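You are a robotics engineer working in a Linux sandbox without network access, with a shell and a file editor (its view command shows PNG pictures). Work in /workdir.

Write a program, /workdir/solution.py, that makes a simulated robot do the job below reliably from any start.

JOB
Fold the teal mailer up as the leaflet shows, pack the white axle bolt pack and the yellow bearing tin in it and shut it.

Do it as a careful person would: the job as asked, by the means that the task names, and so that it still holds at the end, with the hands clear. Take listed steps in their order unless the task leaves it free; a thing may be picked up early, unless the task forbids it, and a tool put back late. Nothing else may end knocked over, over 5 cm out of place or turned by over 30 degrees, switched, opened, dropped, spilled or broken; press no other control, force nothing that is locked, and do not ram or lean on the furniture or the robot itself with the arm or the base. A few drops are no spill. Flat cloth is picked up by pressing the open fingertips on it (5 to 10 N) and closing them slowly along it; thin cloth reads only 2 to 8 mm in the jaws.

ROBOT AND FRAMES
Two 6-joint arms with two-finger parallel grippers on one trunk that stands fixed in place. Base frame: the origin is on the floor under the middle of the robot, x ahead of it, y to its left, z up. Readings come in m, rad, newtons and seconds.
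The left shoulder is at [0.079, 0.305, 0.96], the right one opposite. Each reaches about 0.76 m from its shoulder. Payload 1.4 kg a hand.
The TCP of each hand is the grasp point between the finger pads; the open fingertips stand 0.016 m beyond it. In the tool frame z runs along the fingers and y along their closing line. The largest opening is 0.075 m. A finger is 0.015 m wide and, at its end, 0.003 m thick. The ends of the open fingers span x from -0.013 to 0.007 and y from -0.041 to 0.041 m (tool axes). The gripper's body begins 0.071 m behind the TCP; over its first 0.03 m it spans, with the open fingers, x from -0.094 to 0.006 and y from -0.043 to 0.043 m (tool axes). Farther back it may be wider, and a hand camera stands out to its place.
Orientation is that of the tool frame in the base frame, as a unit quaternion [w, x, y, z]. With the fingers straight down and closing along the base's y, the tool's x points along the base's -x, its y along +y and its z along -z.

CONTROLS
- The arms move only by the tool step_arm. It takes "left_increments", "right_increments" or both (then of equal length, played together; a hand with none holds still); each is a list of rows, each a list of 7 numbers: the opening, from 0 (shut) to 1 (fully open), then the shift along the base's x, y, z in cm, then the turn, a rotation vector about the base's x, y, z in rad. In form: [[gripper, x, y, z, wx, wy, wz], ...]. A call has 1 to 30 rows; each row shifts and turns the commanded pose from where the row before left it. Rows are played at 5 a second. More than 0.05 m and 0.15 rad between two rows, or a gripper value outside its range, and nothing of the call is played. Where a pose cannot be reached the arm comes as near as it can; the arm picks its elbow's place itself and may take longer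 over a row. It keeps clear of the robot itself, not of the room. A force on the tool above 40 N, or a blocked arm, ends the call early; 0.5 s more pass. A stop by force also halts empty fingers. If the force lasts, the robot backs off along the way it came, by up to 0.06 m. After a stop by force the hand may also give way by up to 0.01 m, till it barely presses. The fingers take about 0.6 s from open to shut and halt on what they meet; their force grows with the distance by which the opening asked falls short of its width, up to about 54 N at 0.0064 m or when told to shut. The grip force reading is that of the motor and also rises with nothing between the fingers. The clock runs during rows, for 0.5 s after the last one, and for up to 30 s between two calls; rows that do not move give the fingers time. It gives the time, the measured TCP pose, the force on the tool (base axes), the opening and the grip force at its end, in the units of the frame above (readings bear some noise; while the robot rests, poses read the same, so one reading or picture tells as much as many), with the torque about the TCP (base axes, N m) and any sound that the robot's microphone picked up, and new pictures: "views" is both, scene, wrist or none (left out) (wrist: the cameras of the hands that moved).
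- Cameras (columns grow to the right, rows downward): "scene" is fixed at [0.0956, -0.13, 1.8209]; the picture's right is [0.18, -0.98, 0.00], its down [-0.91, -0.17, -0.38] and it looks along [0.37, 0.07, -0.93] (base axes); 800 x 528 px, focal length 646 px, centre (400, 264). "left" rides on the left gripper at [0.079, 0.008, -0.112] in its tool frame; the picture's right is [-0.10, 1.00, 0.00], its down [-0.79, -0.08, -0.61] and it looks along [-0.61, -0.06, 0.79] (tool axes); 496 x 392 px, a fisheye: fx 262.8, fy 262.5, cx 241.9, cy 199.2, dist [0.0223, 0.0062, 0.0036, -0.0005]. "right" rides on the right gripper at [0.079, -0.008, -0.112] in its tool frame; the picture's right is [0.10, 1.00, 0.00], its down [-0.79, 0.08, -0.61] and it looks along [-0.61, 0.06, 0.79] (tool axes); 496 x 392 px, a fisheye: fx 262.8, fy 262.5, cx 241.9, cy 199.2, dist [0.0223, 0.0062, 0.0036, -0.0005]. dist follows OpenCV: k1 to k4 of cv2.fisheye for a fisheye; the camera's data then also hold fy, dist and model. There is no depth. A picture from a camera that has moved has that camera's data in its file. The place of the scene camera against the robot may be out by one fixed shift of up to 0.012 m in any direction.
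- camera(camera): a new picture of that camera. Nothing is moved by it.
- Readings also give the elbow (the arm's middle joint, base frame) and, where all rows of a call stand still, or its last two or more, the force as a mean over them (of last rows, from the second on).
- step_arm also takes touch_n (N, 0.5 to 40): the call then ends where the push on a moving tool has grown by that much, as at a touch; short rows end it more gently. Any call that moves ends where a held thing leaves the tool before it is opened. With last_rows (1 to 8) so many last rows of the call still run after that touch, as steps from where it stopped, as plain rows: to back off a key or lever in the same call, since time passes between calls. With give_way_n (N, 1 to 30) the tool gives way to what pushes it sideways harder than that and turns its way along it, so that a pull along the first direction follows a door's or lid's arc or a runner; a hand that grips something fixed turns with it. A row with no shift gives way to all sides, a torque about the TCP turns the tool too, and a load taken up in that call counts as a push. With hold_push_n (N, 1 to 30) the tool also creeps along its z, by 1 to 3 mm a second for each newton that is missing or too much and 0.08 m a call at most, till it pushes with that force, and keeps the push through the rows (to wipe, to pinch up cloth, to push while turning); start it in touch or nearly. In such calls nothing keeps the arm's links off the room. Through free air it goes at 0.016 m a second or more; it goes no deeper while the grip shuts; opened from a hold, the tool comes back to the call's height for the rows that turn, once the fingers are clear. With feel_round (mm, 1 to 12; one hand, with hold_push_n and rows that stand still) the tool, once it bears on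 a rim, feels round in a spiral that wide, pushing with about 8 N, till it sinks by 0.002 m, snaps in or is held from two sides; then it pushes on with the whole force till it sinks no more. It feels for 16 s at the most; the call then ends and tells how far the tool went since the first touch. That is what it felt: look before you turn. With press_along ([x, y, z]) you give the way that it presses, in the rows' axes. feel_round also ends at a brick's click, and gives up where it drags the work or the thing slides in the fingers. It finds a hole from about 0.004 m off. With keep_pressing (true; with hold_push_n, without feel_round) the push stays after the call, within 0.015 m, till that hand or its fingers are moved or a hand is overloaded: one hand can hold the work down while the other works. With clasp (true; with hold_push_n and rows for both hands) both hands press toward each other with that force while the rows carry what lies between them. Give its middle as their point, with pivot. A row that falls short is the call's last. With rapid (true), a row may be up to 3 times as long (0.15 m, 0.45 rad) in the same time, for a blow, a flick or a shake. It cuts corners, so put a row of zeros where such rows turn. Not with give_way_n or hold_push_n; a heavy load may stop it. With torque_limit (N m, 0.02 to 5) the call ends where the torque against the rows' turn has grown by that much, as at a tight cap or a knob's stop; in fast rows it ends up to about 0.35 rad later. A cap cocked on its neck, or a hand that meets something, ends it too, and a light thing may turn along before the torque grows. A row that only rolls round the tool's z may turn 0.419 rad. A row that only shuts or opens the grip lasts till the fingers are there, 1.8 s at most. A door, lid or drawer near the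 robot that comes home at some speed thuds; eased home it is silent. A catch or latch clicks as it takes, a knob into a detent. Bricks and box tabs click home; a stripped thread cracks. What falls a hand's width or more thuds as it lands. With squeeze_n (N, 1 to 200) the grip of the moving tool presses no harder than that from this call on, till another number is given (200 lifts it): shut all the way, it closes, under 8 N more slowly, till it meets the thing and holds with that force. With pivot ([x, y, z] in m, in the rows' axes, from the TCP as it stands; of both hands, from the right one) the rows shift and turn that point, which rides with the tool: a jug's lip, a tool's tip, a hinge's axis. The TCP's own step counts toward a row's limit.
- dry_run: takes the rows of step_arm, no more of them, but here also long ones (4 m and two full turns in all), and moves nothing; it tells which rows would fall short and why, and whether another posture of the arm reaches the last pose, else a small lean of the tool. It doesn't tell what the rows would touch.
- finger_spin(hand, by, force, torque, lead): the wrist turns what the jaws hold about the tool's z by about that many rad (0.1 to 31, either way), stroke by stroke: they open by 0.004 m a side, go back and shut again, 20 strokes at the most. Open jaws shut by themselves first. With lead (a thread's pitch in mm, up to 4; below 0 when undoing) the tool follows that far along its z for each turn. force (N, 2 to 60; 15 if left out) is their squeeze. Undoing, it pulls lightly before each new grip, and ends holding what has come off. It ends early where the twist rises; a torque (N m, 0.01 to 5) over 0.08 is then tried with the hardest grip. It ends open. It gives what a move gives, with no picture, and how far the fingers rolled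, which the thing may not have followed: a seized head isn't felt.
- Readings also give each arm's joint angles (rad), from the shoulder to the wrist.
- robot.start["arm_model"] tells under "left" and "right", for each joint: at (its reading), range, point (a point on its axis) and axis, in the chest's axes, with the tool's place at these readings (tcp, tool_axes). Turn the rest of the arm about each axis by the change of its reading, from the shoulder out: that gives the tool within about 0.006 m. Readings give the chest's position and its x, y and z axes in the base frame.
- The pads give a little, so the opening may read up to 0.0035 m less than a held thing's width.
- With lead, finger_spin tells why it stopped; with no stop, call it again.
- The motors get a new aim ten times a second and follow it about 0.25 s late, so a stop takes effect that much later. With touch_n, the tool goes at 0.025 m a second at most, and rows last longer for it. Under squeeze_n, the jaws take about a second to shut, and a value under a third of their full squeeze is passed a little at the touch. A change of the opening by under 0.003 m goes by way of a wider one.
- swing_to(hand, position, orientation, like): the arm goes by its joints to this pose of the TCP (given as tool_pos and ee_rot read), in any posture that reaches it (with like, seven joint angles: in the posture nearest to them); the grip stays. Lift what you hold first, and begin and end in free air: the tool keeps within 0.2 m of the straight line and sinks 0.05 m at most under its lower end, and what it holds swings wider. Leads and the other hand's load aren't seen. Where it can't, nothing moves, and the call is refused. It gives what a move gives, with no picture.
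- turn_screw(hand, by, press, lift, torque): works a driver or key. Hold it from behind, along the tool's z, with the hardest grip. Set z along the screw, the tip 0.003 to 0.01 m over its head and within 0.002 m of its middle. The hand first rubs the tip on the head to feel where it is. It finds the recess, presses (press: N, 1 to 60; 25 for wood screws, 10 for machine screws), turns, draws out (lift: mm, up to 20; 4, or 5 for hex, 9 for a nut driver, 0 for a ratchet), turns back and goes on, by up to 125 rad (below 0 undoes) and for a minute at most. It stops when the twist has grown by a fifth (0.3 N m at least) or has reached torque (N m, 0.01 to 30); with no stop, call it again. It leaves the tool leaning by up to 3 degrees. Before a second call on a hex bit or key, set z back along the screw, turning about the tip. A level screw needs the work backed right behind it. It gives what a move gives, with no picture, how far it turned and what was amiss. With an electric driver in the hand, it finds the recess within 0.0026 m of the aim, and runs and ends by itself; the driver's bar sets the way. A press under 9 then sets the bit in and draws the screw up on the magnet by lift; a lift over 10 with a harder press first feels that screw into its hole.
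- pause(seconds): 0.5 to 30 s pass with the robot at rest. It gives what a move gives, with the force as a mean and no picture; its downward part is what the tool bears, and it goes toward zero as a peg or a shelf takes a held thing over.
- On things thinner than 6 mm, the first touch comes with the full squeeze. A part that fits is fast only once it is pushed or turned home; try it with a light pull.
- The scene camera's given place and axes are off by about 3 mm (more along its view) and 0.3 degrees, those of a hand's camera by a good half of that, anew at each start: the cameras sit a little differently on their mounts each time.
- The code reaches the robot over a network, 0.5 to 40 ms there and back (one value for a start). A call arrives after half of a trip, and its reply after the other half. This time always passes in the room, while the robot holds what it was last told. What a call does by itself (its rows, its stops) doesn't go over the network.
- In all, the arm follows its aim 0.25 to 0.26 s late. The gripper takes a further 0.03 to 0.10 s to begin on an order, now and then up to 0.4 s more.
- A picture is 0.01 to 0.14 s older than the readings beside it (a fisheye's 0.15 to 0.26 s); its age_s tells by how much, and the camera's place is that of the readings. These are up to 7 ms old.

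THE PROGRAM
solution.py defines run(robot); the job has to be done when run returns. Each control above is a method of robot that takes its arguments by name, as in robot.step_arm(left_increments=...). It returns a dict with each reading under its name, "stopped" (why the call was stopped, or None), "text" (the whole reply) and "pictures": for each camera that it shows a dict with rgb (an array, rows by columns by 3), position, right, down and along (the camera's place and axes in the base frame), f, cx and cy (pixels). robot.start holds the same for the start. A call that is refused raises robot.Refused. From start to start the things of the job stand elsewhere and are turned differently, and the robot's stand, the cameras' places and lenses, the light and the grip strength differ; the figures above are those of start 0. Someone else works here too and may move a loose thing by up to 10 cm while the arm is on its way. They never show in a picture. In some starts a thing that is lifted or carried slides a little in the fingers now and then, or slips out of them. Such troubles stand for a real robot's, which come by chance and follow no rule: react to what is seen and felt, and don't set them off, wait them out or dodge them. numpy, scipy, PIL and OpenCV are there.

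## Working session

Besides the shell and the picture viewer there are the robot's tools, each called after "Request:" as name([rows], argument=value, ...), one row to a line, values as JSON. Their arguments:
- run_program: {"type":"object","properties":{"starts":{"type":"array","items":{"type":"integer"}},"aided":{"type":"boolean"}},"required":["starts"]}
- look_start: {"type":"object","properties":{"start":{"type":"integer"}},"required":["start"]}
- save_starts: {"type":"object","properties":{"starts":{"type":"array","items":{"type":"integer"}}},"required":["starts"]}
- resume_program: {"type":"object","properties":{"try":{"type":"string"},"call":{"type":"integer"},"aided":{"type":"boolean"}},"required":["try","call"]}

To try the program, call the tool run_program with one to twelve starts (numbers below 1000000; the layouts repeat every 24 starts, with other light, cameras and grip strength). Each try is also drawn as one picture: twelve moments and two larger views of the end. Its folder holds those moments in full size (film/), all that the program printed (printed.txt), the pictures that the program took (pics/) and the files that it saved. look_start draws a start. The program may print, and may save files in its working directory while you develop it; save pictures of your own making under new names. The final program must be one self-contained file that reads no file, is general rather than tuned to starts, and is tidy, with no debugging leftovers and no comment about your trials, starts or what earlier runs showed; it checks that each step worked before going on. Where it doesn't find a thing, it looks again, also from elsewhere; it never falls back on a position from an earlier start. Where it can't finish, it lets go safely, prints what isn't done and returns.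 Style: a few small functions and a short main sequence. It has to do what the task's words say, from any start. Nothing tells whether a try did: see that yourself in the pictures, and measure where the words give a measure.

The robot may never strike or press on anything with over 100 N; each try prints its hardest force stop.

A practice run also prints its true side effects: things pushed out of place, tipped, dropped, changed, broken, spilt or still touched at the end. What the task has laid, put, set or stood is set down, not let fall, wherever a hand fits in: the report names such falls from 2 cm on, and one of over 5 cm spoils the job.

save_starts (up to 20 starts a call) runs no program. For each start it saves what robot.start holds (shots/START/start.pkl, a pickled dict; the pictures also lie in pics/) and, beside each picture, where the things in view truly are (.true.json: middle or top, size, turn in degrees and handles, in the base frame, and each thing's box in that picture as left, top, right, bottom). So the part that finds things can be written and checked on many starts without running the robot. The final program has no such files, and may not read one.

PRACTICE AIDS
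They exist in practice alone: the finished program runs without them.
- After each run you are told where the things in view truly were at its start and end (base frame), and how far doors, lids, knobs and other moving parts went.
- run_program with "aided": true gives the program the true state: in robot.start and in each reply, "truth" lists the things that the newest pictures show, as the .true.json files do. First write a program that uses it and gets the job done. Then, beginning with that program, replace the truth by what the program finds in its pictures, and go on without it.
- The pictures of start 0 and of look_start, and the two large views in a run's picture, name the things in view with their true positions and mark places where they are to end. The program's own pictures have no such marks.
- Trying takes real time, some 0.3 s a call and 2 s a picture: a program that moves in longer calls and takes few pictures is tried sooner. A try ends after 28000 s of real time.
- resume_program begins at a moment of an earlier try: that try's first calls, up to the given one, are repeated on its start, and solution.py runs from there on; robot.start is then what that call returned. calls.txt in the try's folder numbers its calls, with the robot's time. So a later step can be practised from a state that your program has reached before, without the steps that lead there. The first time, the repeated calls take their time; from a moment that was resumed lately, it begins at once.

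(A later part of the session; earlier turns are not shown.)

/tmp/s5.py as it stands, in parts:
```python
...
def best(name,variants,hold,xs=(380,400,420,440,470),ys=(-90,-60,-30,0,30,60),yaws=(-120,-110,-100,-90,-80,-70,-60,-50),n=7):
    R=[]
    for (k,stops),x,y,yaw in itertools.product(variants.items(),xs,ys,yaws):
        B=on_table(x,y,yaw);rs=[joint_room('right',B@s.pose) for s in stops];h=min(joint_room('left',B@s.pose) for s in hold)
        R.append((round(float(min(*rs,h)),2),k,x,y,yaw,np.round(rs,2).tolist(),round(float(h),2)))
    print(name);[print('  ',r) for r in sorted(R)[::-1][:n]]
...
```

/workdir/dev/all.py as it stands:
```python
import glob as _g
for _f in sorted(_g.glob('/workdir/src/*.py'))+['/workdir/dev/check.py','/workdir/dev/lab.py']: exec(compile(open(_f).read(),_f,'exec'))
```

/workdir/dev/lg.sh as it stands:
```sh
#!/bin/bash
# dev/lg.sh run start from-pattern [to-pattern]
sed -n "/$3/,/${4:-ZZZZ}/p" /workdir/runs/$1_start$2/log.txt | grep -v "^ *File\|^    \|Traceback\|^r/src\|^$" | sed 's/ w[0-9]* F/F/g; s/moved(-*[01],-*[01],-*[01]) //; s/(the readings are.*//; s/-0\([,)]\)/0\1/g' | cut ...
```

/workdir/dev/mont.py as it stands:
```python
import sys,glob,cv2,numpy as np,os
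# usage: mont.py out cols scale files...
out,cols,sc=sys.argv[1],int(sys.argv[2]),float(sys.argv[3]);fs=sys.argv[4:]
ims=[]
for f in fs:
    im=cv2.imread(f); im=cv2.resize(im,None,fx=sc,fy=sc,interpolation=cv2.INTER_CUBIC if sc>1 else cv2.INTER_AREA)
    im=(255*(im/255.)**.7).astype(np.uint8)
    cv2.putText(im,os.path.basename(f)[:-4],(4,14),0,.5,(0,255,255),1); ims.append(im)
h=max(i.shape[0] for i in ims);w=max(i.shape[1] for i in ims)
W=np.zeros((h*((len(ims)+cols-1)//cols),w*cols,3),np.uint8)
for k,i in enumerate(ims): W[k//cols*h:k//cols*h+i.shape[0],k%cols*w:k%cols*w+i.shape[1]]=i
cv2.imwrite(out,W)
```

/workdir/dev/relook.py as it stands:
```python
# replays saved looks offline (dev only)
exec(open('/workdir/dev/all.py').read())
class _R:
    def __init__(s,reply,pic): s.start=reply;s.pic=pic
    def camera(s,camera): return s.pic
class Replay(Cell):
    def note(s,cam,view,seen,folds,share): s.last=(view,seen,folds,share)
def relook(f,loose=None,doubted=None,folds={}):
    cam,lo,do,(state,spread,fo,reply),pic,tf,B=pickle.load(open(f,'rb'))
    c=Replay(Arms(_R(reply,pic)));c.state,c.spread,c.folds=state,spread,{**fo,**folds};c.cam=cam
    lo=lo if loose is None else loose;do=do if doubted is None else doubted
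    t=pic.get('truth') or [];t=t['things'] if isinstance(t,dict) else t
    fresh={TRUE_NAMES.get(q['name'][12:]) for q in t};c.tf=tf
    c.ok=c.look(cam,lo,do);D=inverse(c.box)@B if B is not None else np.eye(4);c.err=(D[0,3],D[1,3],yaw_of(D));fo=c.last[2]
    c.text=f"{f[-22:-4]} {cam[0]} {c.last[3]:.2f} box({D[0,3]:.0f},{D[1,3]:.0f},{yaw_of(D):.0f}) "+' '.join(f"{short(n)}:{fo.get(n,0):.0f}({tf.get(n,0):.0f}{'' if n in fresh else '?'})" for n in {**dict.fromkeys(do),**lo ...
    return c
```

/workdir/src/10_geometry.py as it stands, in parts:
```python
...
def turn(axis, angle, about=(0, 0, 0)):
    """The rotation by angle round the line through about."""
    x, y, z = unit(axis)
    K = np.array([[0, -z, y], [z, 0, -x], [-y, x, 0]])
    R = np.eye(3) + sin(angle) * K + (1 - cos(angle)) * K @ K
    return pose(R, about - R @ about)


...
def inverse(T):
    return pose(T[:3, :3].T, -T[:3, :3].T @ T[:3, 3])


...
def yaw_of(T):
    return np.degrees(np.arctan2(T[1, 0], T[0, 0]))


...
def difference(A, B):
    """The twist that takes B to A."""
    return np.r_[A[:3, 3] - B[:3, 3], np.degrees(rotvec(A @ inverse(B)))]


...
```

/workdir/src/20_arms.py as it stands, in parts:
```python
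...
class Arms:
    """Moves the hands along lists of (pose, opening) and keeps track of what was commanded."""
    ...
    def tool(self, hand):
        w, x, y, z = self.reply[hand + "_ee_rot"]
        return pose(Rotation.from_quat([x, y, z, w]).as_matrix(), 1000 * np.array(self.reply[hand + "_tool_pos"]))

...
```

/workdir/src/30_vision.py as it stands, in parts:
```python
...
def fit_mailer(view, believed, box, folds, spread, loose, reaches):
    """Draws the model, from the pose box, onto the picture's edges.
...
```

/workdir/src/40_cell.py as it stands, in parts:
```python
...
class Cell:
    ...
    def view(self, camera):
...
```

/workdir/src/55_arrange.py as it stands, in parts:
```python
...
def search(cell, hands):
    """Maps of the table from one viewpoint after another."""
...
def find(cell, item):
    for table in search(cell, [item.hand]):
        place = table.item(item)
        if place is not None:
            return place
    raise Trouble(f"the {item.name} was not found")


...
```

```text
truly, at the start (base frame, m): teal mailer middle [0.413, -0.085, 0.741], turned -124.0 degrees; white axle bolt pack middle [0.431, -0.38, 0.751], turned -166.0 degrees; teal mailer inside top [0.416, -0.087, 0.743], turned -124.0 degrees; yellow bearing tin middle [0.616, 0.332, 0.75], turned -154.0 degrees; teal mailer right outer wall middle [0.342, -0.192, 0.741], turned to 0.0 degrees (shut 90.0, open 0.0); teal mailer right wall top middle [0.324, -0.219, 0.741], turned to 0.0 degrees (shut 90.0, open 0.0); teal mailer right inner wall middle [0.306, -0.246, 0.741], turned to 0.0 degrees (shut 90.0, open 0.0); teal mailer right back ear middle [0.42, -0.237, 0.741], turned to 0.0 degrees (shut 90.0, open 0.0); teal mailer right front ear middle [0.271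, -0.137, 0.741], turned to -0.0 degrees (shut 90.0, open 0.0); teal mailer back wall middle [0.489, -0.136, 0.741], turned to -0.0 degrees (shut 90.0, open 0.0); teal mailer front wall middle [0.338, -0.035, 0.741], turned to 0.0 degrees (shut 90.0, open 0.0); teal mailer right lid wing middle [0.504, -0.276, 0.741], turned to 0.0 degrees (shut 90.0, open 0.0); teal mailer lid middle [0.563, -0.185, 0.741], turned to -0.0 degrees (shut 90.0, open 0.0); teal mailer left outer wall middle [0.484, 0.021, 0.741], turned to 0.0 degrees (shut 90.0, open 0.0); teal mailer left back ear middle [0.556, -0.033, 0.741], turned to 0.0 degrees (shut 90.0, open 0.0); teal mailer left front ear middle [0.406, 0.066, 0.741], turned to -0.0 degrees (shut 90.0, open 0.0)
truly, at the end (base frame, m): teal mailer middle [0.384, 0.038, 0.741], turned -116.0 degrees; teal mailer right wall top middle [0.342, -0.048, 0.8], turned to 91.8 degrees (shut 90.0, open 0.0); teal mailer left wall top middle [0.426, 0.123, 0.8], turned to 92.0 degrees (shut 90.0, open 0.0); teal mailer right front ear middle [0.309, -0.031, 0.772], turned to 89.5 degrees (shut 90.0, open 0.0); teal mailer right outer wall middle [0.341, -0.051, 0.771], turned to 89.5 degrees (shut 90.0, open 0.0); teal mailer right lid wing middle [0.346, -0.04, 0.776], turned to 91.4 degrees (shut 90.0, open 0.0); teal mailer right inner wall middle [0.344, -0.044, 0.771], turned to 87.5 degrees (shut 90.0, open 0.0); teal mailer left front ear middle [0.393, 0.139, 0.772], turned to 89.5 degrees (shut 90.0, open 0.0); teal mailer left outer wall middle [0.427, 0.126, 0.771], turned to 89.5 degrees (shut 90.0, open 0.0); teal mailer left lid wing middle [0.422, 0.116, 0.776], turned to 89.0 degrees (shut 90.0, open 0.0); teal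 mailer left inner wall middle [0.424, 0.12, 0.771], turned to 87.3 degrees (shut 90.0, open 0.0); teal mailer lid middle [0.384, 0.038, 0.798], turned to 90.9 degrees (shut 90.0, open 0.0); teal mailer tuck flap middle [0.331, 0.064, 0.77], turned to 88.5 degrees (shut 90.0, open 0.0); teal mailer front wall middle [0.326, 0.066, 0.771], turned to 84.8 degrees (shut 90.0, open 0.0); teal mailer back wall middle [0.439, 0.011, 0.771], turned to 91.3 degrees (shut 90.0, open 0.0)
truly, parts that move: teal mailer right outer wall turns from 90 (shut) to 0 (open) degrees: 0 at the start, -0.1 to 90.5 on the way, 89.5 at the end; teal mailer right wall top turns from 90 (shut) to 0 (open) degrees: 0 at the start, -0.2 to 98.7 on the way, 91.8 at the end; teal mailer right inner wall turns from 90 (shut) to 0 (open) degrees: 0 at the start, 0 to 109.1 on the way, 87.5 at the end; teal mailer right back ear turns from 90 (shut) to 0 (open) degrees: 0 at the start, -29.4 to 151 on the way, 89.5 at the end; teal mailer right front ear turns from 90 (shut) to 0 (open) degrees: -0 at the start, -13.8 to 163.6 on the way, 89.5 at the end; teal mailer back wall turns from 90 (shut) to 0 (open) degrees: -0 at the start, -0 to 102.1 on the way, 91.3 at the end; teal mailer front wall turns from 90 (shut) to 0 (open) degrees: 0 at the start, 0 to 141.4 on the way, 84.8 at the end; teal mailer right lid wing turns from 90 (shut) to 0 (open) degrees: 0 at the start, -0.4 to 153.7 on the way, 91.4 at the end
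done 396

start 21: the program ran to its end; ended at 872 s after 507 calls; force stops 1, the hardest at 40 N; side effects: none; picture: runs/057_start21/film.png
truly, at the start (base frame, m): teal mailer middle [0.376, -0.039, 0.741], turned -112.0 degrees; white axle bolt pack middle [0.619, -0.283, 0.751], turned 136.0 degrees; teal mailer inside top [0.38, -0.041, 0.743], turned -112.0 degrees; yellow bearing tin middle [0.493, 0.261, 0.75], turned 113.0 degrees; teal mailer right inner wall middle [0.305, -0.219, 0.741], turned to 0.0 degrees (shut 90.0, open 0.0); teal mailer right wall top middle [0.317, -0.189, 0.741], turned to 0.0 degrees (shut 90.0, open 0.0); paste pot middle [0.576, -0.485, 0.761], turned -100.0 degrees; teal mailer right outer wall middle [0.329, -0.158, 0.741], turned to 0.0 degrees (shut 90.0, open 0.0); teal mailer right back ear middle [0.414, -0.186, 0.741], turned to 0.0 degrees (shut 90.0, open 0.0); teal mailer left front ear middle [0.338, 0.108, 0.741], turned to -0.0 degrees (shut 90.0, open 0.0); teal mailer left inner wall middle [0.447, 0.14, 0.741], turned to 0.0 degrees (shut 90.0, open 0.0); teal mailer right front ear middle [0.248, -0.12, 0.741], turned to -0.0 degrees (shut 90.0, open 0.0); teal mailer right lid wing middle [0.505, -0.207, 0.741], turned to 0.0 degrees (shut 90.0, open 0.0); teal mailer left wall top middle [0.435, 0.11, 0.741], turned to 0.0 degrees (shut 90.0, open 0.0)
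truly, at the end (base frame, m): teal mailer middle [0.384, -0.032, 0.741], turned -119.0 degrees; white axle bolt pack middle [0.374, -0.068, 0.754], turned 149.0 degrees; teal mailer inside top [0.387, -0.033, 0.743], turned -119.0 degrees; yellow bearing tin middle [0.43, -0.001, 0.753], turned 87.0 degrees; teal mailer right lid wing middle [0.348, -0.111, 0.838], turned to 90.0 degrees (shut 90.0, open 0.0); teal mailer right wall top middle [0.337, -0.115, 0.801], turned to 82.1 degrees (shut 90.0, open 0.0); teal mailer right front ear middle [0.305, -0.096, 0.772], turned to 89.6 degrees (shut 90.0, open 0.0); teal mailer right outer wall middle [0.335, -0.117, 0.771], turned to 89.6 degrees (shut 90.0, open 0.0); teal mailer right inner wall middle [0.339, -0.111, 0.772], turned to 97.2 degrees (shut 90.0, open 0.0); teal mailer tuck flap middle [0.354, -0.015, 0.891], turned to 69.7 degrees (shut 90.0, open 0.0); teal mailer lid middle [0.407, -0.044, 0.849], turned to 35.5 degrees (shut 90.0, open 0.0); teal mailer front wall middle [0.328, 0.0, 0.771], turned to 84.8 degrees (shut 90.0, open 0.0); teal mailer left lid wing middle [0.433, 0.04, 0.838], turned to 92.0 degrees (shut 90.0, open 0.0); teal mailer left wall top middle [0.43, 0.051, 0.801], turned to 84.7 degrees (shut 90.0, open 0.0); teal mailer left front ear middle [0.398, 0.069, 0.772], turned to 89.5 degrees (shut 90.0, open 0.0); teal mailer left outer wall middle [0.432, 0.054, 0.771], turned to 89.5 degrees (shut 90.0, open 0.0)
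truly, parts that move: teal mailer right inner wall turns from 90 (shut) to 0 (open) degrees: 0 at the start, 0 to 107.9 on the way, 97.2 at the end; teal mailer right wall top turns from 90 (shut) to 0 (open) degrees: 0 at the start, 0 to 98.6 on the way, 82.1 at the end; teal mailer right outer wall turns from 90 (shut) to 0 (open) degrees: 0 at the start, 0 to 90.6 on the way, 89.6 at the end; teal mailer right back ear turns from 90 (shut) to 0 (open) degrees: 0 at the start, -27.8 to 153.3 on the way, 89.5 at the end; teal mailer left front ear turns from 90 (shut) to 0 (open) degrees: -0 at the start, -19.5 to 162 on the way, 89.5 at the end; teal mailer left inner wall turns from 90 (shut) to 0 (open) degrees: 0 at the start, 0 to 110.5 on the way, 94.6 at the end; teal mailer right front ear turns from 90 (shut) to 0 (open) degrees: -0 at the start, -19.5 to 163.2 on the way, 89.6 at the end; teal mailer right lid wing turns from 90 (shut) to 0 (open) degrees: 0 at the start, -0.5 to 152.4 on the way, 90 at the end
FAILED in shut Trouble('the tuck flap could not be pinched')

start 22: the program ran to its end; ended at 718 s after 367 calls; force stops 0; side effects: none; picture: runs/057_start22/film.png
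truly, at the start (base frame, m): teal mailer middle [0.38, -0.128, 0.741], turned -66.0 degrees; white axle bolt pack middle [0.332, -0.472, 0.751], turned 141.0 degrees; teal mailer inside top [0.383, -0.126, 0.743], turned -66.0 degrees; yellow bearing tin middle [0.485, 0.183, 0.75], turned -94.0 degrees; teal mailer right front ear middle [0.349, -0.276, 0.741], turned to -0.0 degrees (shut 90.0, open 0.0); teal mailer front wall middle [0.297, -0.165, 0.741], turned to 0.0 degrees (shut 90.0, open 0.0); teal mailer right outer wall middle [0.433, -0.244, 0.741], turned to 0.0 degrees (shut 90.0, open 0.0); teal mailer right wall top middle [0.446, -0.274, 0.741], turned to 0.0 degrees (shut 90.0, open 0.0); teal mailer right inner wall middle [0.46, -0.304, 0.741], turned to 0.0 degrees (shut 90.0, open 0.0); teal mailer left front ear middle [0.248, -0.053, 0.741], turned to -0.0 degrees (shut 90.0, open 0.0); teal mailer right back ear middle [0.512, -0.202, 0.741], turned to 0.0 degrees (shut 90.0, open 0.0); teal mailer back wall middle [0.463, -0.09, 0.741], turned to -0.0 degrees (shut 90.0, open 0.0); teal mailer left outer wall middle [0.327, -0.011, 0.741], turned to 0.0 degrees (shut 90.0, open 0.0); teal mailer left wall top middle [0.313, 0.019, 0.741], turned to 0.0 degrees (shut 90.0, open 0.0); teal mailer left inner wall middle [0.3, 0.048, 0.741], turned to 0.0 degrees (shut 90.0, open 0.0); teal mailer left back ear middle [0.411, 0.021, 0.741], turned to 0.0 degrees (shut 90.0, open 0.0)
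truly, at the end (base frame, m): teal mailer middle [0.387, 0.037, 0.741], turned -118.0 degrees; teal mailer right wall top middle [0.342, -0.047, 0.801], turned to 89.1 degrees (shut 90.0, open 0.0); teal mailer left wall top middle [0.431, 0.121, 0.801], turned to 88.4 degrees (shut 90.0, open 0.0); teal mailer right front ear middle [0.309, -0.03, 0.772], turned to 89.5 degrees (shut 90.0, open 0.0); teal mailer right outer wall middle [0.34, -0.05, 0.771], turned to 89.5 degrees (shut 90.0, open 0.0); teal mailer right lid wing middle [0.346, -0.04, 0.776], turned to 89.0 degrees (shut 90.0, open 0.0); teal mailer right inner wall middle [0.344, -0.044, 0.772], turned to 90.2 degrees (shut 90.0, open 0.0); teal mailer left front ear middle [0.399, 0.138, 0.772], turned to 89.6 degrees (shut 90.0, open 0.0); teal mailer left outer wall middle [0.433, 0.124, 0.771], turned to 89.5 degrees (shut 90.0, open 0.0); teal mailer left lid wing middle [0.427, 0.114, 0.776], turned to 90.7 degrees (shut 90.0, open 0.0); teal mailer left inner wall middle [0.43, 0.118, 0.772], turned to 90.9 degrees (shut 90.0, open 0.0); teal mailer lid middle [0.387, 0.037, 0.798], turned to 91.1 degrees (shut 90.0, open 0.0); teal mailer tuck flap middle [0.335, 0.065, 0.77], turned to 88.3 degrees (shut 90.0, open 0.0); teal mailer front wall middle [0.33, 0.067, 0.771], turned to 84.4 degrees (shut 90.0, open 0.0); teal mailer back wall middle [0.44, 0.008, 0.771], turned to 91.1 degrees (shut 90.0, open 0.0)
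truly, parts that move: teal mailer right front ear turns from 90 (shut) to 0 (open) degrees: -0 at the start, -17.7 to 163.5 on the way, 89.5 at the end; teal mailer front wall turns from 90 (shut) to 0 (open) degrees: 0 at the start, 0 to 142.6 on the way, 84.4 at the end; teal mailer right outer wall turns from 90 (shut) to 0 (open) degrees: 0 at the start, 0 to 90.5 on the way, 89.5 at the end; teal mailer right wall top turns from 90 (shut) to 0 (open) degrees: 0 at the start, -0.3 to 92.9 on the way, 89.1 at the end; teal mailer right inner wall turns from 90 (shut) to 0 (open) degrees: 0 at the start, 0 to 112.1 on the way, 90.2 at the end; teal mailer left front ear turns from 90 (shut) to 0 (open) degrees: -0 at the start, -17.7 to 162.5 on the way, 89.6 at the end; teal mailer right back ear turns from 90 (shut) to 0 (open) degrees: 0 at the start, -31.1 to 149.9 on the way, 89.5 at the end; teal mailer back wall turns from 90 (shut) to 0 (open) degrees: -0 at the start, -0.1 to 148.8 on the way, 91.1 at the end
done 367

start 23: the program ran to its end; ended at 748 s after 392 calls; force stops 0; side effects: none; picture: runs/057_start23/film.png
truly, at the start (base frame, m): teal mailer middle [0.471, -0.057, 0.741], turned -126.0 degrees; white axle bolt pack middle [0.454, -0.407, 0.751], turned -25.0 degrees; teal mailer inside top [0.474, -0.059, 0.743], turned -126.0 degrees; yellow bearing tin middle [0.507, 0.187, 0.75], turned 114.0 degrees; teal mailer right inner wall middle [0.357, -0.213, 0.741], turned to 0.0 degrees (shut 90.0, open 0.0); teal mailer right front ear middle [0.326, -0.103, 0.741], turned to -0.0 degrees (shut 90.0, open 0.0); teal mailer front wall middle [0.397, -0.003, 0.741], turned to 0.0 degrees (shut 90.0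, open 0.0); teal mailer right wall top middle [0.376, -0.187, 0.741], turned to 0.0 degrees (shut 90.0, open 0.0); teal mailer right outer wall middle [0.396, -0.16, 0.741], turned to 0.0 degrees (shut 90.0, open 0.0); teal mailer left front ear middle [0.47, 0.095, 0.741], turned to -0.0 degrees (shut 90.0, open 0.0); teal mailer right back ear middle [0.472, -0.208, 0.741], turned to 0.0 degrees (shut 90.0, open 0.0); teal mailer left outer wall middle [0.546, 0.047, 0.741], turned to 0.0 degrees (shut 90.0, open 0.0); teal mailer back wall middle [0.545, -0.11, 0.741], turned to -0.0 degrees (shut 90.0, open 0.0); teal mailer left wall top middle [0.565, 0.074, 0.741], turned to 0.0 degrees (shut 90.0, open 0.0); teal mailer right lid wing middle [0.554, -0.251, 0.741], turned to 0.0 degrees (shut 90.0, open 0.0); teal mailer left inner wall middle [0.584, 0.1, 0.741], turned to 0.0 degrees (shut 90.0, open 0.0)
truly, at the end (base frame, m): teal mailer middle [0.387, 0.036, 0.741], turned -118.0 degrees; teal mailer right wall top middle [0.342, -0.048, 0.8], turned to 91.1 degrees (shut 90.0, open 0.0); teal mailer left wall top middle [0.431, 0.121, 0.801], turned to 86.5 degrees (shut 90.0, open 0.0); teal mailer right front ear middle [0.31, -0.031, 0.772], turned to 89.5 degrees (shut 90.0, open 0.0); teal mailer right outer wall middle [0.341, -0.051, 0.771], turned to 89.5 degrees (shut 90.0, open 0.0); teal mailer right lid wing middle [0.346, -0.039, 0.776], turned to 93.0 degrees (shut 90.0, open 0.0); teal mailer right inner wall middle [0.344, -0.044, 0.771], turned to 88.2 degrees (shut 90.0, open 0.0); teal mailer left front ear middle [0.398, 0.138, 0.772], turned to 89.5 degrees (shut 90.0, open 0.0); teal mailer left outer wall middle [0.433, 0.124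, 0.771], turned to 89.5 degrees (shut 90.0, open 0.0); teal mailer left inner wall middle [0.429, 0.117, 0.772], turned to 92.8 degrees (shut 90.0, open 0.0); teal mailer left lid wing middle [0.427, 0.113, 0.776], turned to 91.1 degrees (shut 90.0, open 0.0); teal mailer lid middle [0.387, 0.036, 0.798], turned to 90.9 degrees (shut 90.0, open 0.0); teal mailer tuck flap middle [0.334, 0.064, 0.77], turned to 88.5 degrees (shut 90.0, open 0.0); teal mailer front wall middle [0.33, 0.066, 0.771], turned to 84.6 degrees (shut 90.0, open 0.0); teal mailer back wall middle [0.44, 0.008, 0.771], turned to 91.3 degrees (shut 90.0, open 0.0)
truly, parts that move: teal mailer right inner wall turns from 90 (shut) to 0 (open) degrees: 0 at the start, 0 to 110.4 on the way, 88.2 at the end; teal mailer right front ear turns from 90 (shut) to 0 (open) degrees: -0 at the start, -17.6 to 163.5 on the way, 89.5 at the end; teal mailer front wall turns from 90 (shut) to 0 (open) degrees: 0 at the start, 0 to 142.6 on the way, 84.6 at the end; teal mailer right wall top turns from 90 (shut) to 0 (open) degrees: 0 at the start, -0.2 to 95.1 on the way, 91.1 at the end; teal mailer right outer wall turns from 90 (shut) to 0 (open) degrees: 0 at the start, 0 to 90.5 on the way, 89.5 at the end; teal mailer left front ear turns from 90 (shut) to 0 (open) degrees: -0 at the start, -17.6 to 163.3 on the way, 89.5 at the end; teal mailer right back ear turns from 90 (shut) to 0 (open) degrees: 0 at the start, -30.8 to 155.9 on the way, 89.5 at the end; teal mailer left outer wall turns from 90 (shut) to 0 (open) degrees: 0 at the start, 0 to 90.5 on the way, 89.5 at the end
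done 392
```

```bash
cd /workdir; W=170 dev/lg.sh 057 16 "== fold_back"; for s in 7 17 20; do grep "held.*back=.*lid" runs/057_start$s/log.txt | cut -c1-170; done
```

```text
== fold_back from call 132 place [431. -13. 274.]
  look135 l 0.04 FAIL box(-3,-12,0) front:84(87)
  look137 l 0.04 FAIL box(-3,-12,0) front:85(87)
  look138 s 0.78 moved(1,-7,0) box(-4,-5,0) front:85(87)
  look144 l 0.00 FAIL box(1,-6,0,t2,z4) front:86(91)
#146 t228 under: l[-57,-68,61]F[-1,0,1] r[79,187,23]F[-1,2,-1]
#149 t231 free: l[-48,-67,100]F[1,0,2] r[79,187,23]F[0,2,-1] box(-7,-3,2,t11,z15) front=86 back=1 lid=0 rw=2
  | 152 the left forearm leant on something, up to 5 N
  | 153 the left forearm leant on something, up to 5 N
#154 t252 raised: l[-22,8,9]F[0,5,-26] r[82,63,128]F[-1,-9,0] box(-8,1,2) back=97 lid=-1 rw=14
  | 155 the left forearm leant on something, up to 4 N
  look158 l 0.25 FAIL box(-8,1,2) back:62(50) front:84(86) lid:-1(1)
  look160 l 0.25 FAIL box(-8,1,2) back:60(50) front:84(86) lid:-1(1)
  look161 s 0.71 moved(-3,9,2) box(-5,-8,0) back:53(50) front:85(86) lid:-2(1)
#168 t292 held: l[-187,-9,3]F[0,1,-18] r[75,-3,42]F[-1,-4,-7] box(-5,-9,-1) back=149 lid=8 rw=12 lw~1 rbe=-32 front~86
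  look173 s 0.65 moved(-3,-2,-1) box(-2,-7,0) back:91(149?) lid:-1(2)
  look174 r 0.92 box(-2,-6,0) front:87(86?) back:91(149?) rfe:1(-12) rbe:-17(-15)
== build_side right from call 174 place [ 406.   29. -106.]
  look177 l 0.23 FAIL box(-2,-6,0) front:87(86)
  look179 l 0.33 FAIL box(-2,-6,0) front:85(86)
  look180 s 0.66 moved(0,2,-1) box(-2,-8,0) front:87(86)
  look186 l 0.00 FAIL box(1,-1,-1) front:86(91)
  look187 r 0.85 moved(3,5,-2) box(-2,-6,1) front:86(91) back:90(86) rfe:-0(-12) rbe:-17(-15?)
#191 t333 held: r[60,-47,23]F[-1,-1,0] box(-2,-6,1) front=91 rfe=167
  look194 r 0.84 box(-3,-6,1) rfe:92(100) front:91(91)
#198 t358 held: r[59,46,31]F[-1,0,0] box(-3,-6,1) back=71 rbe=153
  look201 r 0.90 box(-3,-5,1) rbe:90(91) back:73(72)
#205 t370 ears: l[-41,-78,31]F[2,2,-19] r[197,1,75]F[1,0,3] box(-3,-5,1) lfe=-11 lbe=-15 front=92 rfe=100 rbe=91 back=89 rw=12
#209 t378 down: l[-60,-73,29]F[9,4,-24] r[199,-17,8]F[-4,-1,2] box(-25,-2,2) ro=3 rt=4 ri=3 rfe=100 rbe=91 back=86 front=92
#211 t383 up: r[60,-29,92]F[-2,3,-5] box(-25,-2,2) ro=91 rt=27 ri=13 rfe=100 rbe=95 back=86 front=92
#214 t390 rolled: r[65,-18,27]F[0,-1,-2] box(-24,-1,2) ro=90 rt=71 ri=93 rfe=93 rbe=91 back=86 front=92
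#215 t392 seat -8: r[76,-19,27]F[-4,2,-3]
#217 t393 seat -16: r[75,-22,25]F[-11,5,-9] box(-23,-1,2) ro=90 rt=66 ri=114
#218 t396 seat 4: r[82,-20,27]F[7,-2,-3]
#220 t399 seat -20: r[81,-22,22]F[-13,4,-14] box(-16,-1,1) ro=90 rt=64 ri=116
#221 t402 seat 6: r[86,-21,25]F[8,-1,-3]
#223 t405 seat -22: r[85,-25,19]F[-13,5,-16] box(-12,-1,1) ro=90 rt=65 ri=115
#224 t408 seat 6: r[90,-23,23]F[7,-2,-2]
  | 225 right hand out of reach, approached as far as the arm can: row 10 (row 10: the arm would meet the other arm; short by 0.004 m and 
#227 t412 seat -24: r[86,-26,17]F[-16,5,-15] box(-10,0,0) ro=90 rt=65 ri=115
#233 t420 side: box(-9,1,0) lfe=-11 ri=72 rt=40 lbe=-15 front=87 ro=52 rfe=89 rbe=88 back~86 rw=12
<run_path>.Trouble: the right wall's tabs did not click home
```

```bash
cd /workdir; W=150 dev/lg.sh 057 21 "== fold_wings" | tail -n +18 | head -60
```

```text
== shut from call 392 place [ 397.   39. -116.]
  look393 r 0.89 box(0,0,0) back:90(89?) lid:-0(1) tuck:57(52)
#396 t737 pressed: r[32,9,172]F[2,-2,-3] box(0,0,0) tuck=101 lid=9
#397 t740 pinched [0. 0. 0.]: r[31,12,166]F[1,-1,-1]
  look399 r 0.76 box(1,-3,-1) tuck:7(115) lid:6(6)
  look403 s 0.90 moved(0,-2,-1) box(0,-1,-1) lid:2(1) tuck:61(64)
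  look406 l 0.89 box(-1,0,-1) front:89(88)
  look412 l 0.78 box(0,-1,0) front:88(88)
  look417 r 0.85 box(0,1,0) back:89(89) lid:2(0) tuck:61(64)
#420 t768 pressed: r[33,10,166]F[2,-2,-1] box(0,1,0) tuck=109 lid=5
#421 t771 pinched [0. 0. 0.]: r[35,11,160]F[-2,1,1]
  look423 r 0.23 FAIL box(2,-9,-2) tuck:115(121) lid:11(4)
  look427 s 0.94 moved(3,6,-2) box(0,-15,-1) lid:7(0) tuck:60(69)
  look430 l 0.23 FAIL box(0,-15,-1) front:88(88)
  look432 l 0.71 moved(2,-15,0) box(-1,0,-1) front:89(88)
  look438 l 0.75 moved(2,-2,0) box(-1,0,-1) front:88(88)
  look443 r 0.85 box(1,1,0) back:86(89) lid:5(0) tuck:60(69)
#446 t801 pressed: r[35,10,164]F[-1,2,-1] box(1,1,0) tuck=96 lid=-1
#449 t805 pinched [ 0. -7.  9.]: r[41,8,152]F[5,-4,0]
  look451 r 0.04 FAIL box(11,-59,1,t17,z21) tuck:112(121) lid:11(-6)
  look457 s 0.01 FAIL box(95,-16,25) lid:5(65) tuck:56(70)
  look459 s 0.59 moved(2,5,3) box(-1,9,0) lid:5(65) tuck:56(70)
  look462 l 0.06 FAIL box(30,5,11) front:89(88)
  look464 l 0.04 FAIL box(30,5,11) front:87(88)
  look465 s 0.12 FAIL box(30,5,11) front:88(88)
  look466 l 0.09 FAIL box(30,5,11) back:-24(90) lid:-22(62) front:82(88)
  look467 s 0.59 moved(0,-3,1) box(30,8,10) back:93(90) lid:113(62) front:88(88)
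  | 468 stopped in row 3 (left hand): the force on the tool passed its limit at 40 N 
  look473 l 0.01 FAIL box(63,40,12) front:88(88)
  look475 l 0.01 FAIL box(63,40,12) front:88(88)
  look476 s 0.00 FAIL box(63,40,12) front:88(88)
  look477 l 0.08 FAIL box(63,40,12) back:27(90) lid:114(37) front:91(88)
  look478 s 0.15 FAIL box(63,40,12) back:63(90) lid:119(37) front:79(88)
  look480 l 0.20 FAIL box(-31,3,4) front:88(88)
  look481 l 0.06 FAIL box(63,40,12) back:27(90) lid:114(37) front:91(88)
  look483 l 0.52 moved(14,-16,0) box(-3,-4,-2) front:89(88)
  look491 l 0.02 FAIL box(51,22,-2) front:89(88)
  look493 l 0.01 FAIL box(51,22,-2) front:89(88)
  look494 s 0.00 FAIL box(51,22,-2) front:89(88)
  look495 l 0.04 FAIL box(51,22,-2) back:24(90) lid:113(36) front:92(88)
  look496 s 0.60 moved(0,2,-1) box(51,21,-1) back:69(90) lid:113(36) front:89(88)
  look502 l 0.28 FAIL box(75,21,-2) front:88(84)
<run_path>.Trouble: the tuck flap could not be pinched
```

```bash
cd /workdir; W=130 dev/lg.sh 057 16 "== survey" "== fold_back" | grep -v " at \| down"; python3 dev/mont.py /tmp/m.png 3 1 runs/057_start16/fit135.jpg runs/057_start16/fit177.jpg runs/057_start16/fit158.jpg runs/057_start21/fit399.jpg runs/057_start21/fit423.jpg runs/057_start21/fit393.jpg
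```

```text
== survey from call 0 place [0. 0. 0.]
  look10 l 0.23 FAIL box(22,-8,3) 
  look12 l 0.51 moved(34,2,1) box(-13,-9,2) 
  look13 r 0.93 moved(-8,-2,0) box(-5,-7,2) 
  look16 l 0.44 FAIL box(-5,-7,2) 
  look18 l 0.43 FAIL box(-5,-7,2) 
  look19 s 0.92 moved(0,0,2) box(-5,-6,0) 
  look20 r 0.94 box(-4,-7,0) 
  look23 l 0.10 FAIL box(-4,-7,0) 
  look25 l 0.30 FAIL box(-4,-7,0) 
  look26 s 0.93 box(-4,-7,0) 
  look27 r 0.96 moved(-2,1,0) box(-2,-8,0) 
  look28 s 0.93 box(-3,-8,0) 
== park white axle bolt pack from call 28 place [423. -10. 269.]
== park yellow bearing tin from call 42 place [423. -10. 269.]
== lay_straight from call 59 place [423. -10. 269.]
  look60 s 0.51 box(-3,-8,0) 
  look63 l 0.52 moved(0,-3,0) box(-3,-5,0) 
  look64 r 0.93 box(-3,-5,0) 
  look67 l 0.44 FAIL box(-3,-5,0) 
  look69 l 0.48 FAIL box(-3,-5,0) 
  look70 s 0.90 box(-3,-5,0) 
  look71 r 0.89 box(-4,-6,0) 
  look74 l 0.09 FAIL box(-4,-6,0) 
  look76 l 0.34 FAIL box(-4,-6,0) 
  look77 s 0.93 box(-3,-5,0) 
  look78 r 0.93 box(-3,-5,0) 
  look79 s 0.93 box(-3,-5,0) 
== fold_front from call 79 place [420. -10. 269.]
  | 80 right hand out of reach, approached as far as the arm can: row 6 (row 6: the arm would meet the other arm; short by 0.018 m
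  look84 r 0.89 box(-3,-4,0) front:2(0)
#86 t104 pressed: r[40,-53,5]F[0,0,-22]
#87 t107 shut: r[40,-56,5]F[2,1,-24]
#89 t111 rocked: r[37,-61,6]F[3,-6,-19] box(-4,-10,0) front=5
  look92 r 0.84 moved(-1,-6,0) box(-3,-4,0) front:5(5)
#98 t129 held: l[-50,5,0]F[0,-1,-16] r[27,-62,42]F[-1,5,0] box(1,5,5) front=69
  look103 r 0.42 FAIL box(1,5,5) front:58(36)
  look105 r 0.89 moved(2,-1,0) box(-4,-5,0) front:36(36)
  look106 r 0.89 box(-4,-5,0) front:36(36)
#112 t156 held: l[-53,3,0]F[1,0,-18] r[19,-53,50]F[-1,6,-1] box(-4,-4,0) front=99
  look117 r 0.82 box(-4,-4,0) front:54(54)
  look118 r 0.82 box(-4,-4,0) front:54(54)
#125 t197 held: l[-52,1,1]F[1,-1,-17] r[18,-21,34]F[-1,7,-9] box(-4,-4,0) front=145
  look130 r 0.61 moved(-1,8,0) box(-3,-12,0) front:85(87)
== fold_back from call 132 place [431. -13. 274.]
```

View /tmp/m.png

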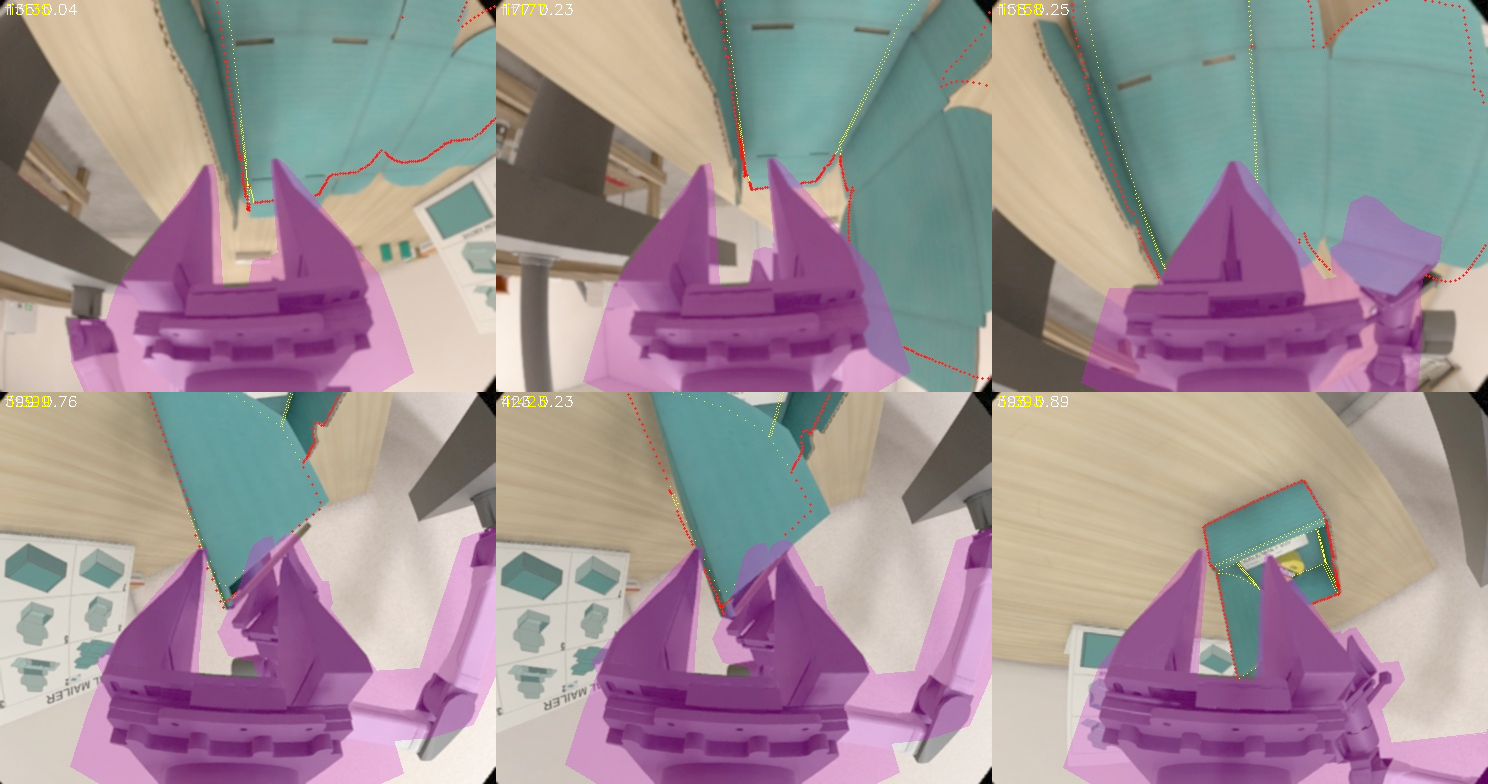

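```bash
cd /workdir; python3 dev/mont.py /tmp/m.png 4 .8 runs/057_start16/fit010.jpg runs/057_start16/fit012.jpg runs/057_start16/fit016.jpg runs/057_start16/fit023.jpg; for r in 056 057; do for d in runs/${r}_start*; do echo "${d##*/}: $(grep -m6 "look.* [lr] " $d/log.txt | awk '{printf "%s%s ",$2,$3}') | fails l $(grep -c 'look.* l .*FAIL' $d/log.txt) r $(grep -c 'look.* r .*FAIL' $d/log.txt) s $(grep -c 'look.* s .*FAIL' $d/log.txt) resc $(grep -c RESCUED $d/log.txt)"; done; done
```

```text
056_start0: l0.94 r0.96 l0.96 r0.94 l0.90 r0.95  | fails l 0 r 0 s 1 resc 0
056_start1: l0.91 r0.95 l0.95 r0.95 l0.95 r0.95  | fails l 2 r 1 s 1 resc 0
056_start14: l0.94 r0.91 l0.94 r0.93 l0.94 r0.90  | fails l 1 r 1 s 1 resc 0
056_start15: l0.92 r0.95 l0.94 r0.96 l0.88 r0.96  | fails l 2 r 1 s 3 resc 0
056_start19: l0.95 r0.94 l0.92 r0.93 l0.93 r0.94  | fails l 2 r 1 s 2 resc 0
056_start2: l0.95 r0.95 l0.94 r0.96 l0.95 r0.97  | fails l 2 r 1 s 1 resc 0
056_start3: l0.93 r0.95 l0.95 r0.95 l0.96 r0.95  | fails l 0 r 3 s 1 resc 0
056_start5: l0.94 r0.92 l0.93 r0.94 l0.96 r0.95  | fails l 0 r 1 s 0 resc 0
056_start6: l0.93 r0.93 l0.94 r0.95 l0.95 r0.95  | fails l 4 r 0 s 1 resc 0
056_start8: l0.93 r0.95 l0.93 r0.94 l0.94 r0.94  | fails l 0 r 1 s 0 resc 0
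057_start10: l0.94 r0.95 l0.92 r0.93 l0.96 r0.93  | fails l 0 r 1 s 1 resc 0
057_start11: l0.94 r0.95 l0.95 r0.96 l0.97 r0.95  | fails l 0 r 1 s 0 resc 0
057_start12: l0.96 r0.96 l0.94 r0.95 l0.95 r0.94  | fails l 0 r 0 s 0 resc 0
057_start16: l0.23 l0.51 r0.93 l0.44 l0.43 r0.94  | fails l 17 r 1 s 0 resc 0
057_start17: l0.95 r0.95 l0.91 r0.95 l0.93 r0.95  | fails l 0 r 1 s 0 resc 0
057_start18: l0.91 r0.92 l0.95 r0.95 l0.95 r0.92  | fails l 0 r 1 s 0 resc 0
057_start20: l0.93 r0.89 l0.96 r0.95 l0.95 r0.91  | fails l 0 r 2 s 0 resc 0
057_start21: l0.94 r0.95 l0.95 r0.94 l0.95 r0.96  | fails l 14 r 2 s 5 resc 0
057_start22: l0.92 r0.95 l0.93 r0.91 l0.96 r0.95  | fails l 0 r 0 s 0 resc 0
057_start23: l0.93 r0.95 l0.96 r0.95 l0.96 r0.96  | fails l 0 r 1 s 0 resc 0
057_start7: l0.95 r0.95 l0.93 r0.94 l0.95 r0.95  | fails l 0 r 2 s 0 resc 0
057_start9: l0.94 r0.96 l0.95 r0.95 l0.96 r0.97  | fails l 0 r 1 s 0 resc 0
```

View /tmp/m.png

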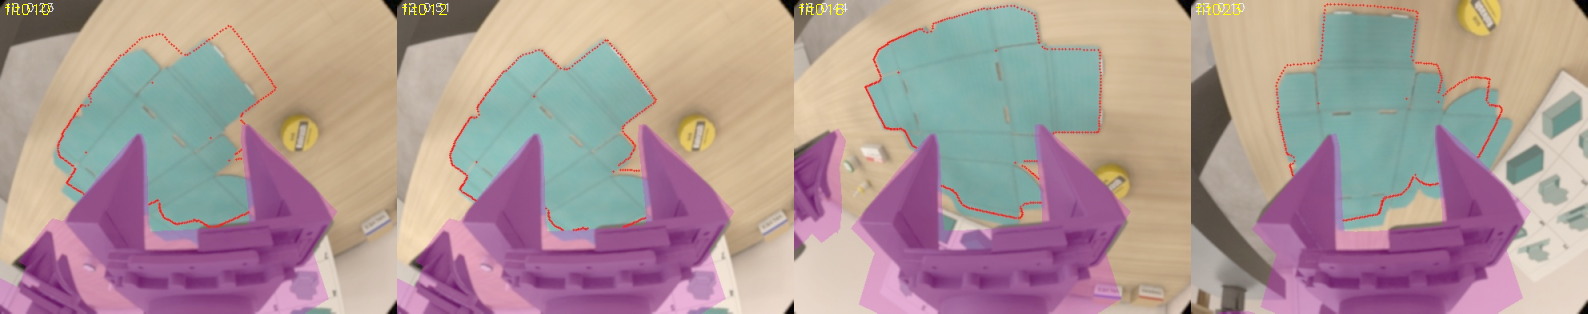

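```bash
cd /workdir; ls runs/057_start16/look*.pkl | tr '\n' ' ' | sed 's/runs.057_start16.look//g'; cat > /tmp/a.py <<'E'
exec(open('/workdir/dev/relook.py').read())
import time
np.set_printoptions(precision=1,suppress=True,linewidth=150)
f0='runs/057_start16/look010.pkl'
cam,lo,do,(state0,spread0,fo,reply),pic,tf,B=pickle.load(open(f0,'rb'))
c=None
for n in (10,16,23,67,74):
    cam,lo,do,(state,spread,fo,reply),pic,tf,B=pickle.load(open(f'runs/057_start16/look{n:03d}.pkl','rb'))
    c=Replay(Arms(_R(reply,pic)));c.state=state0*0;c.state[27:]=(B[0,3],B[1,3],yaw_of(B))
    v=c.view(cam);best=None;t=time.time()
    for a in (-8,0,8):
        for b in (-8,0,8):
            C=v.camera;box=turn(C[:3,0],a,C[:3,3])@turn(C[:3,1],b,C[:3,3])@c.box
            r=fit_mailer(v,c.box,box,{},np.diag([40,40,40,10,10,10.])**2,{},REACHES)
            if best is None or r[2]>best[2]: best=r;ab=a,b
            print(f'{r[2]:.2f}',end=' ')
    # true camera = c.box*inv(seen)*camera
    T=c.box@inverse(best[0]);tool=c.arms.tool(cam)
    print(n,ab,'tool err',difference(T@tool,tool),'in tool axes',tool[:3,:3].T@difference(T@tool,tool)[3:],f'{time.time()-t:.1f}s')
E
python3 /tmp/a.py
```

```text
010.pkl 016.pkl 018.pkl 023.pkl 025.pkl 067.pkl 069.pkl 074.pkl 076.pkl 084.pkl 092.pkl 103.pkl 105.pkl 106.pkl 117.pkl 118.pkl 130.pkl 135.pkl 137.pkl 138.pkl 144.pkl 158.pkl 160.pkl 161.pkl 173.pkl 174.pkl 177.pkl 179.pkl 180.pkl 186.pkl 187.pkl 194.pkl 201.pkl 0.94 0.94 0.94 0.94 0.94 0.94 0.14 0.94 0.94 10 (-8, -8) tool err [ 3.9 15.2  1.   2.3  7.8  1.7] in tool axes [ 3.   7.4 -2.2] 1.5s
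0.94 0.94 0.94 0.94 0.94 0.94 0.94 0.94 0.08 16 (8, -8) tool err [ 3.4 10.  -0.6  1.5  8.4  1.3] in tool axes [-0.2  7.3 -4.7] 1.5s
0.96 0.96 0.96 0.13 0.96 0.96 0.11 0.14 0.14 23 (-8, -8) tool err [  6.5  21.7 -12.6   3.3   7.9   1.3] in tool axes [ 7.1  4.9 -1.2] 1.5s
0.93 0.93 0.93 0.93 0.93 0.93 0.93 0.43 0.93 67 (-8, -8) tool err [ 3.4 10.4 -0.5  1.5  8.5  1.2] in tool axes [ 0.   7.3 -4.7] 1.5s
0.93 0.93 0.93 0.31 0.27 0.93 0.12 0.19 0.16 74 (-8, -8) tool err [  6.4  22.6 -13.2   3.3   7.9   1.3] in tool axes [ 7.   4.9 -1.2] 1.4s
```

```bash
cd /workdir; nproc; cat > dev/sides.py <<'E'
import re,sys,glob
for d in sorted(sum([glob.glob(f'/workdir/runs/{r}_start*') for r in sys.argv[1:]],[])):
    L=open(d+'/log.txt').read();out=d.split('/')[-1].replace('_start','/').ljust(7)
    for h in ('right','left'):
        m=re.search(f'== build_side {h}(.*?)(==|$)',L,re.S)
        if not m: continue
        t=m.group(1);r=re.search(r'rolled: .\[(-?\d+),(-?\d+),(-?\d+)\].*?box\((-?\d+),(-?\d+),(-?\d+).*?t=(\d+) .i=(\d+).*?back.(\d+) front.(\d+)',t)
        if not r: continue
        c=t.find('click');n=len(re.findall('seat ',t[:c])) if c>0 else -1
        s=re.findall(r'seat -\d+.*?t=(\d+) ',t);e=re.search(r'side:.*?'+h[0]+r't.(\d+)',t);g=r.groups()
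        out+=f"| {h[0]} tip u{abs(int(g[0]))} z{g[2]} box{int(g[3]):4d},{int(g[4]):3d} t{g[6]:>3} i{g[7]:>3} b{g[8]} f{g[9]} click@{n} {'/'.join(s)}>{e and e.group(1)} ".ljust(68)
    print(out)
E
python3 dev/sides.py 056 057
```

```text
2
056/0  | r tip u67 z23 box -11, -5 t 89 i 75 b86 f87 click@1 81/85>84      | l tip u72 z26 box   6, -1 t 98 i 60 b91 f87 click@1 84/94>92      
056/1  | r tip u66 z34 box -16, -6 t 98 i 62 b87 f88 click@1 84/94>82      | l tip u73 z27 box   5,  1 t 88 i 74 b90 f86 click@1 83/94>92      
056/14 | r tip u64 z31 box -17, -1 t 98 i 62 b86 f88 click@1 84/94>92      | l tip u72 z29 box   7,  4 t 98 i 62 b90 f87 click@1 84/94>84      
056/15 | r tip u62 z26 box -16, -7 t 94 i 66 b86 f89 click@1 81/84>84      | l tip u66 z31 box  15,  6 t 98 i 62 b90 f87 click@1 81/94>90      
056/19 | r tip u67 z28 box -13, -1 t 98 i 63 b86 f88 click@1 82/90>88      | l tip u69 z26 box   8,  6 t 99 i 60 b89 f87 click@1 82/94>92      
056/2  | r tip u67 z31 box -13, -5 t 98 i 62 b87 f88 click@1 84/94>88      | l tip u69 z26 box   8,  3 t 98 i 61 b90 f86 click@1 84/94>90      
056/3  | r tip u70 z26 box -14, -2 t 88 i 76 b84 f88 click@1 81/83>82      | l tip u71 z29 box   5,  1 t 98 i 62 b91 f86 click@1 84/94>84      
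056/5  | r tip u67 z29 box -11,  0 t 98 i 60 b87 f88 click@1 84/94>92      | l tip u71 z24 box   6,  5 t 93 i 68 b89 f86 click@1 84/94>91      
056/6  | r tip u70 z26 box -13,  2 t 88 i 76 b86 f88 click@1 82/88>86      | l tip u70 z23 box   5,  4 t 91 i 70 b87 f86 click@1 81/86>85      
056/8  | r tip u66 z27 box -13,  2 t 96 i 63 b86 f88 click@1 86/94>85      | l tip u75 z25 box   5,  8 t 85 i 80 b89 f86 click@1 86/92>78      
057/10 | r tip u67 z29 box -11, -3 t 98 i 61 b86 f88 click@1 84/94>92      | l tip u67 z23 box   9,  0 t 93 i 68 b90 f87 click@1 82/94>92      
057/11 | r tip u70 z27 box -11,  0 t 97 i 64 b86 f87 click@1 84/94>92      | l tip u71 z28 box   6,  5 t 98 i 61 b91 f87 click@1 84/94>90      
057/12 | r tip u68 z26 box -13, -3 t 89 i 74 b85 f88 click@1 84/93>90      | l tip u71 z28 box   6,  4 t 98 i 63 b90 f86 click@1 85/94>90      
057/16 | r tip u65 z27 box -24, -1 t 71 i 93 b86 f92 click@-1 66/64/65/65>40 
057/17 | r tip u66 z32 box -14, -3 t 99 i 60 b86 f88 click@1 88/94>85      | l tip u71 z28 box   6,  4 t 98 i 62 b90 f86 click@1 89/94>85      
057/18 | r tip u67 z27 box -13, -6 t 98 i 62 b86 f88 click@1 81/84>83      | l tip u71 z28 box   6,  4 t 97 i 64 b86 f87 click@1 81/93>88      
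057/20 | r tip u64 z28 box -14,  1 t 99 i 60 b86 f88 click@1 86/94>92      | l tip u71 z27 box   8,  3 t 98 i 61 b89 f87 click@1 84/94>92      
057/21 | r tip u66 z32 box -15, -2 t 99 i 60 b87 f88 click@1 88/94>81      | l tip u70 z28 box   8,  4 t 98 i 60 b89 f86 click@1 86/94>82      
057/22 | r tip u72 z27 box  -9,  0 t 86 i 79 b86 f88 click@1 81/93>90      | l tip u73 z23 box   3,  4 t 93 i 68 b89 f86 click@1 81/91>88      
057/23 | r tip u66 z25 box -11, -1 t 95 i 64 b87 f88 click@1 83/94>92      | l tip u73 z26 box   4,  5 t 93 i 67 b88 f86 click@1 84/94>87      
057/7  | r tip u66 z28 box -10,  3 t 96 i 63 b87 f88 click@1 81/84>83      | l tip u68 z29 box  14,  1 t 98 i 62 b90 f87 click@1 82/85>84      
057/9  | r tip u67 z27 box -14, -4 t 94 i 66 b86 f88 click@1 82/94>92      | l tip u72 z23 box   7,  5 t 86 i 80 b87 f86 click@1 82/94>90      
```

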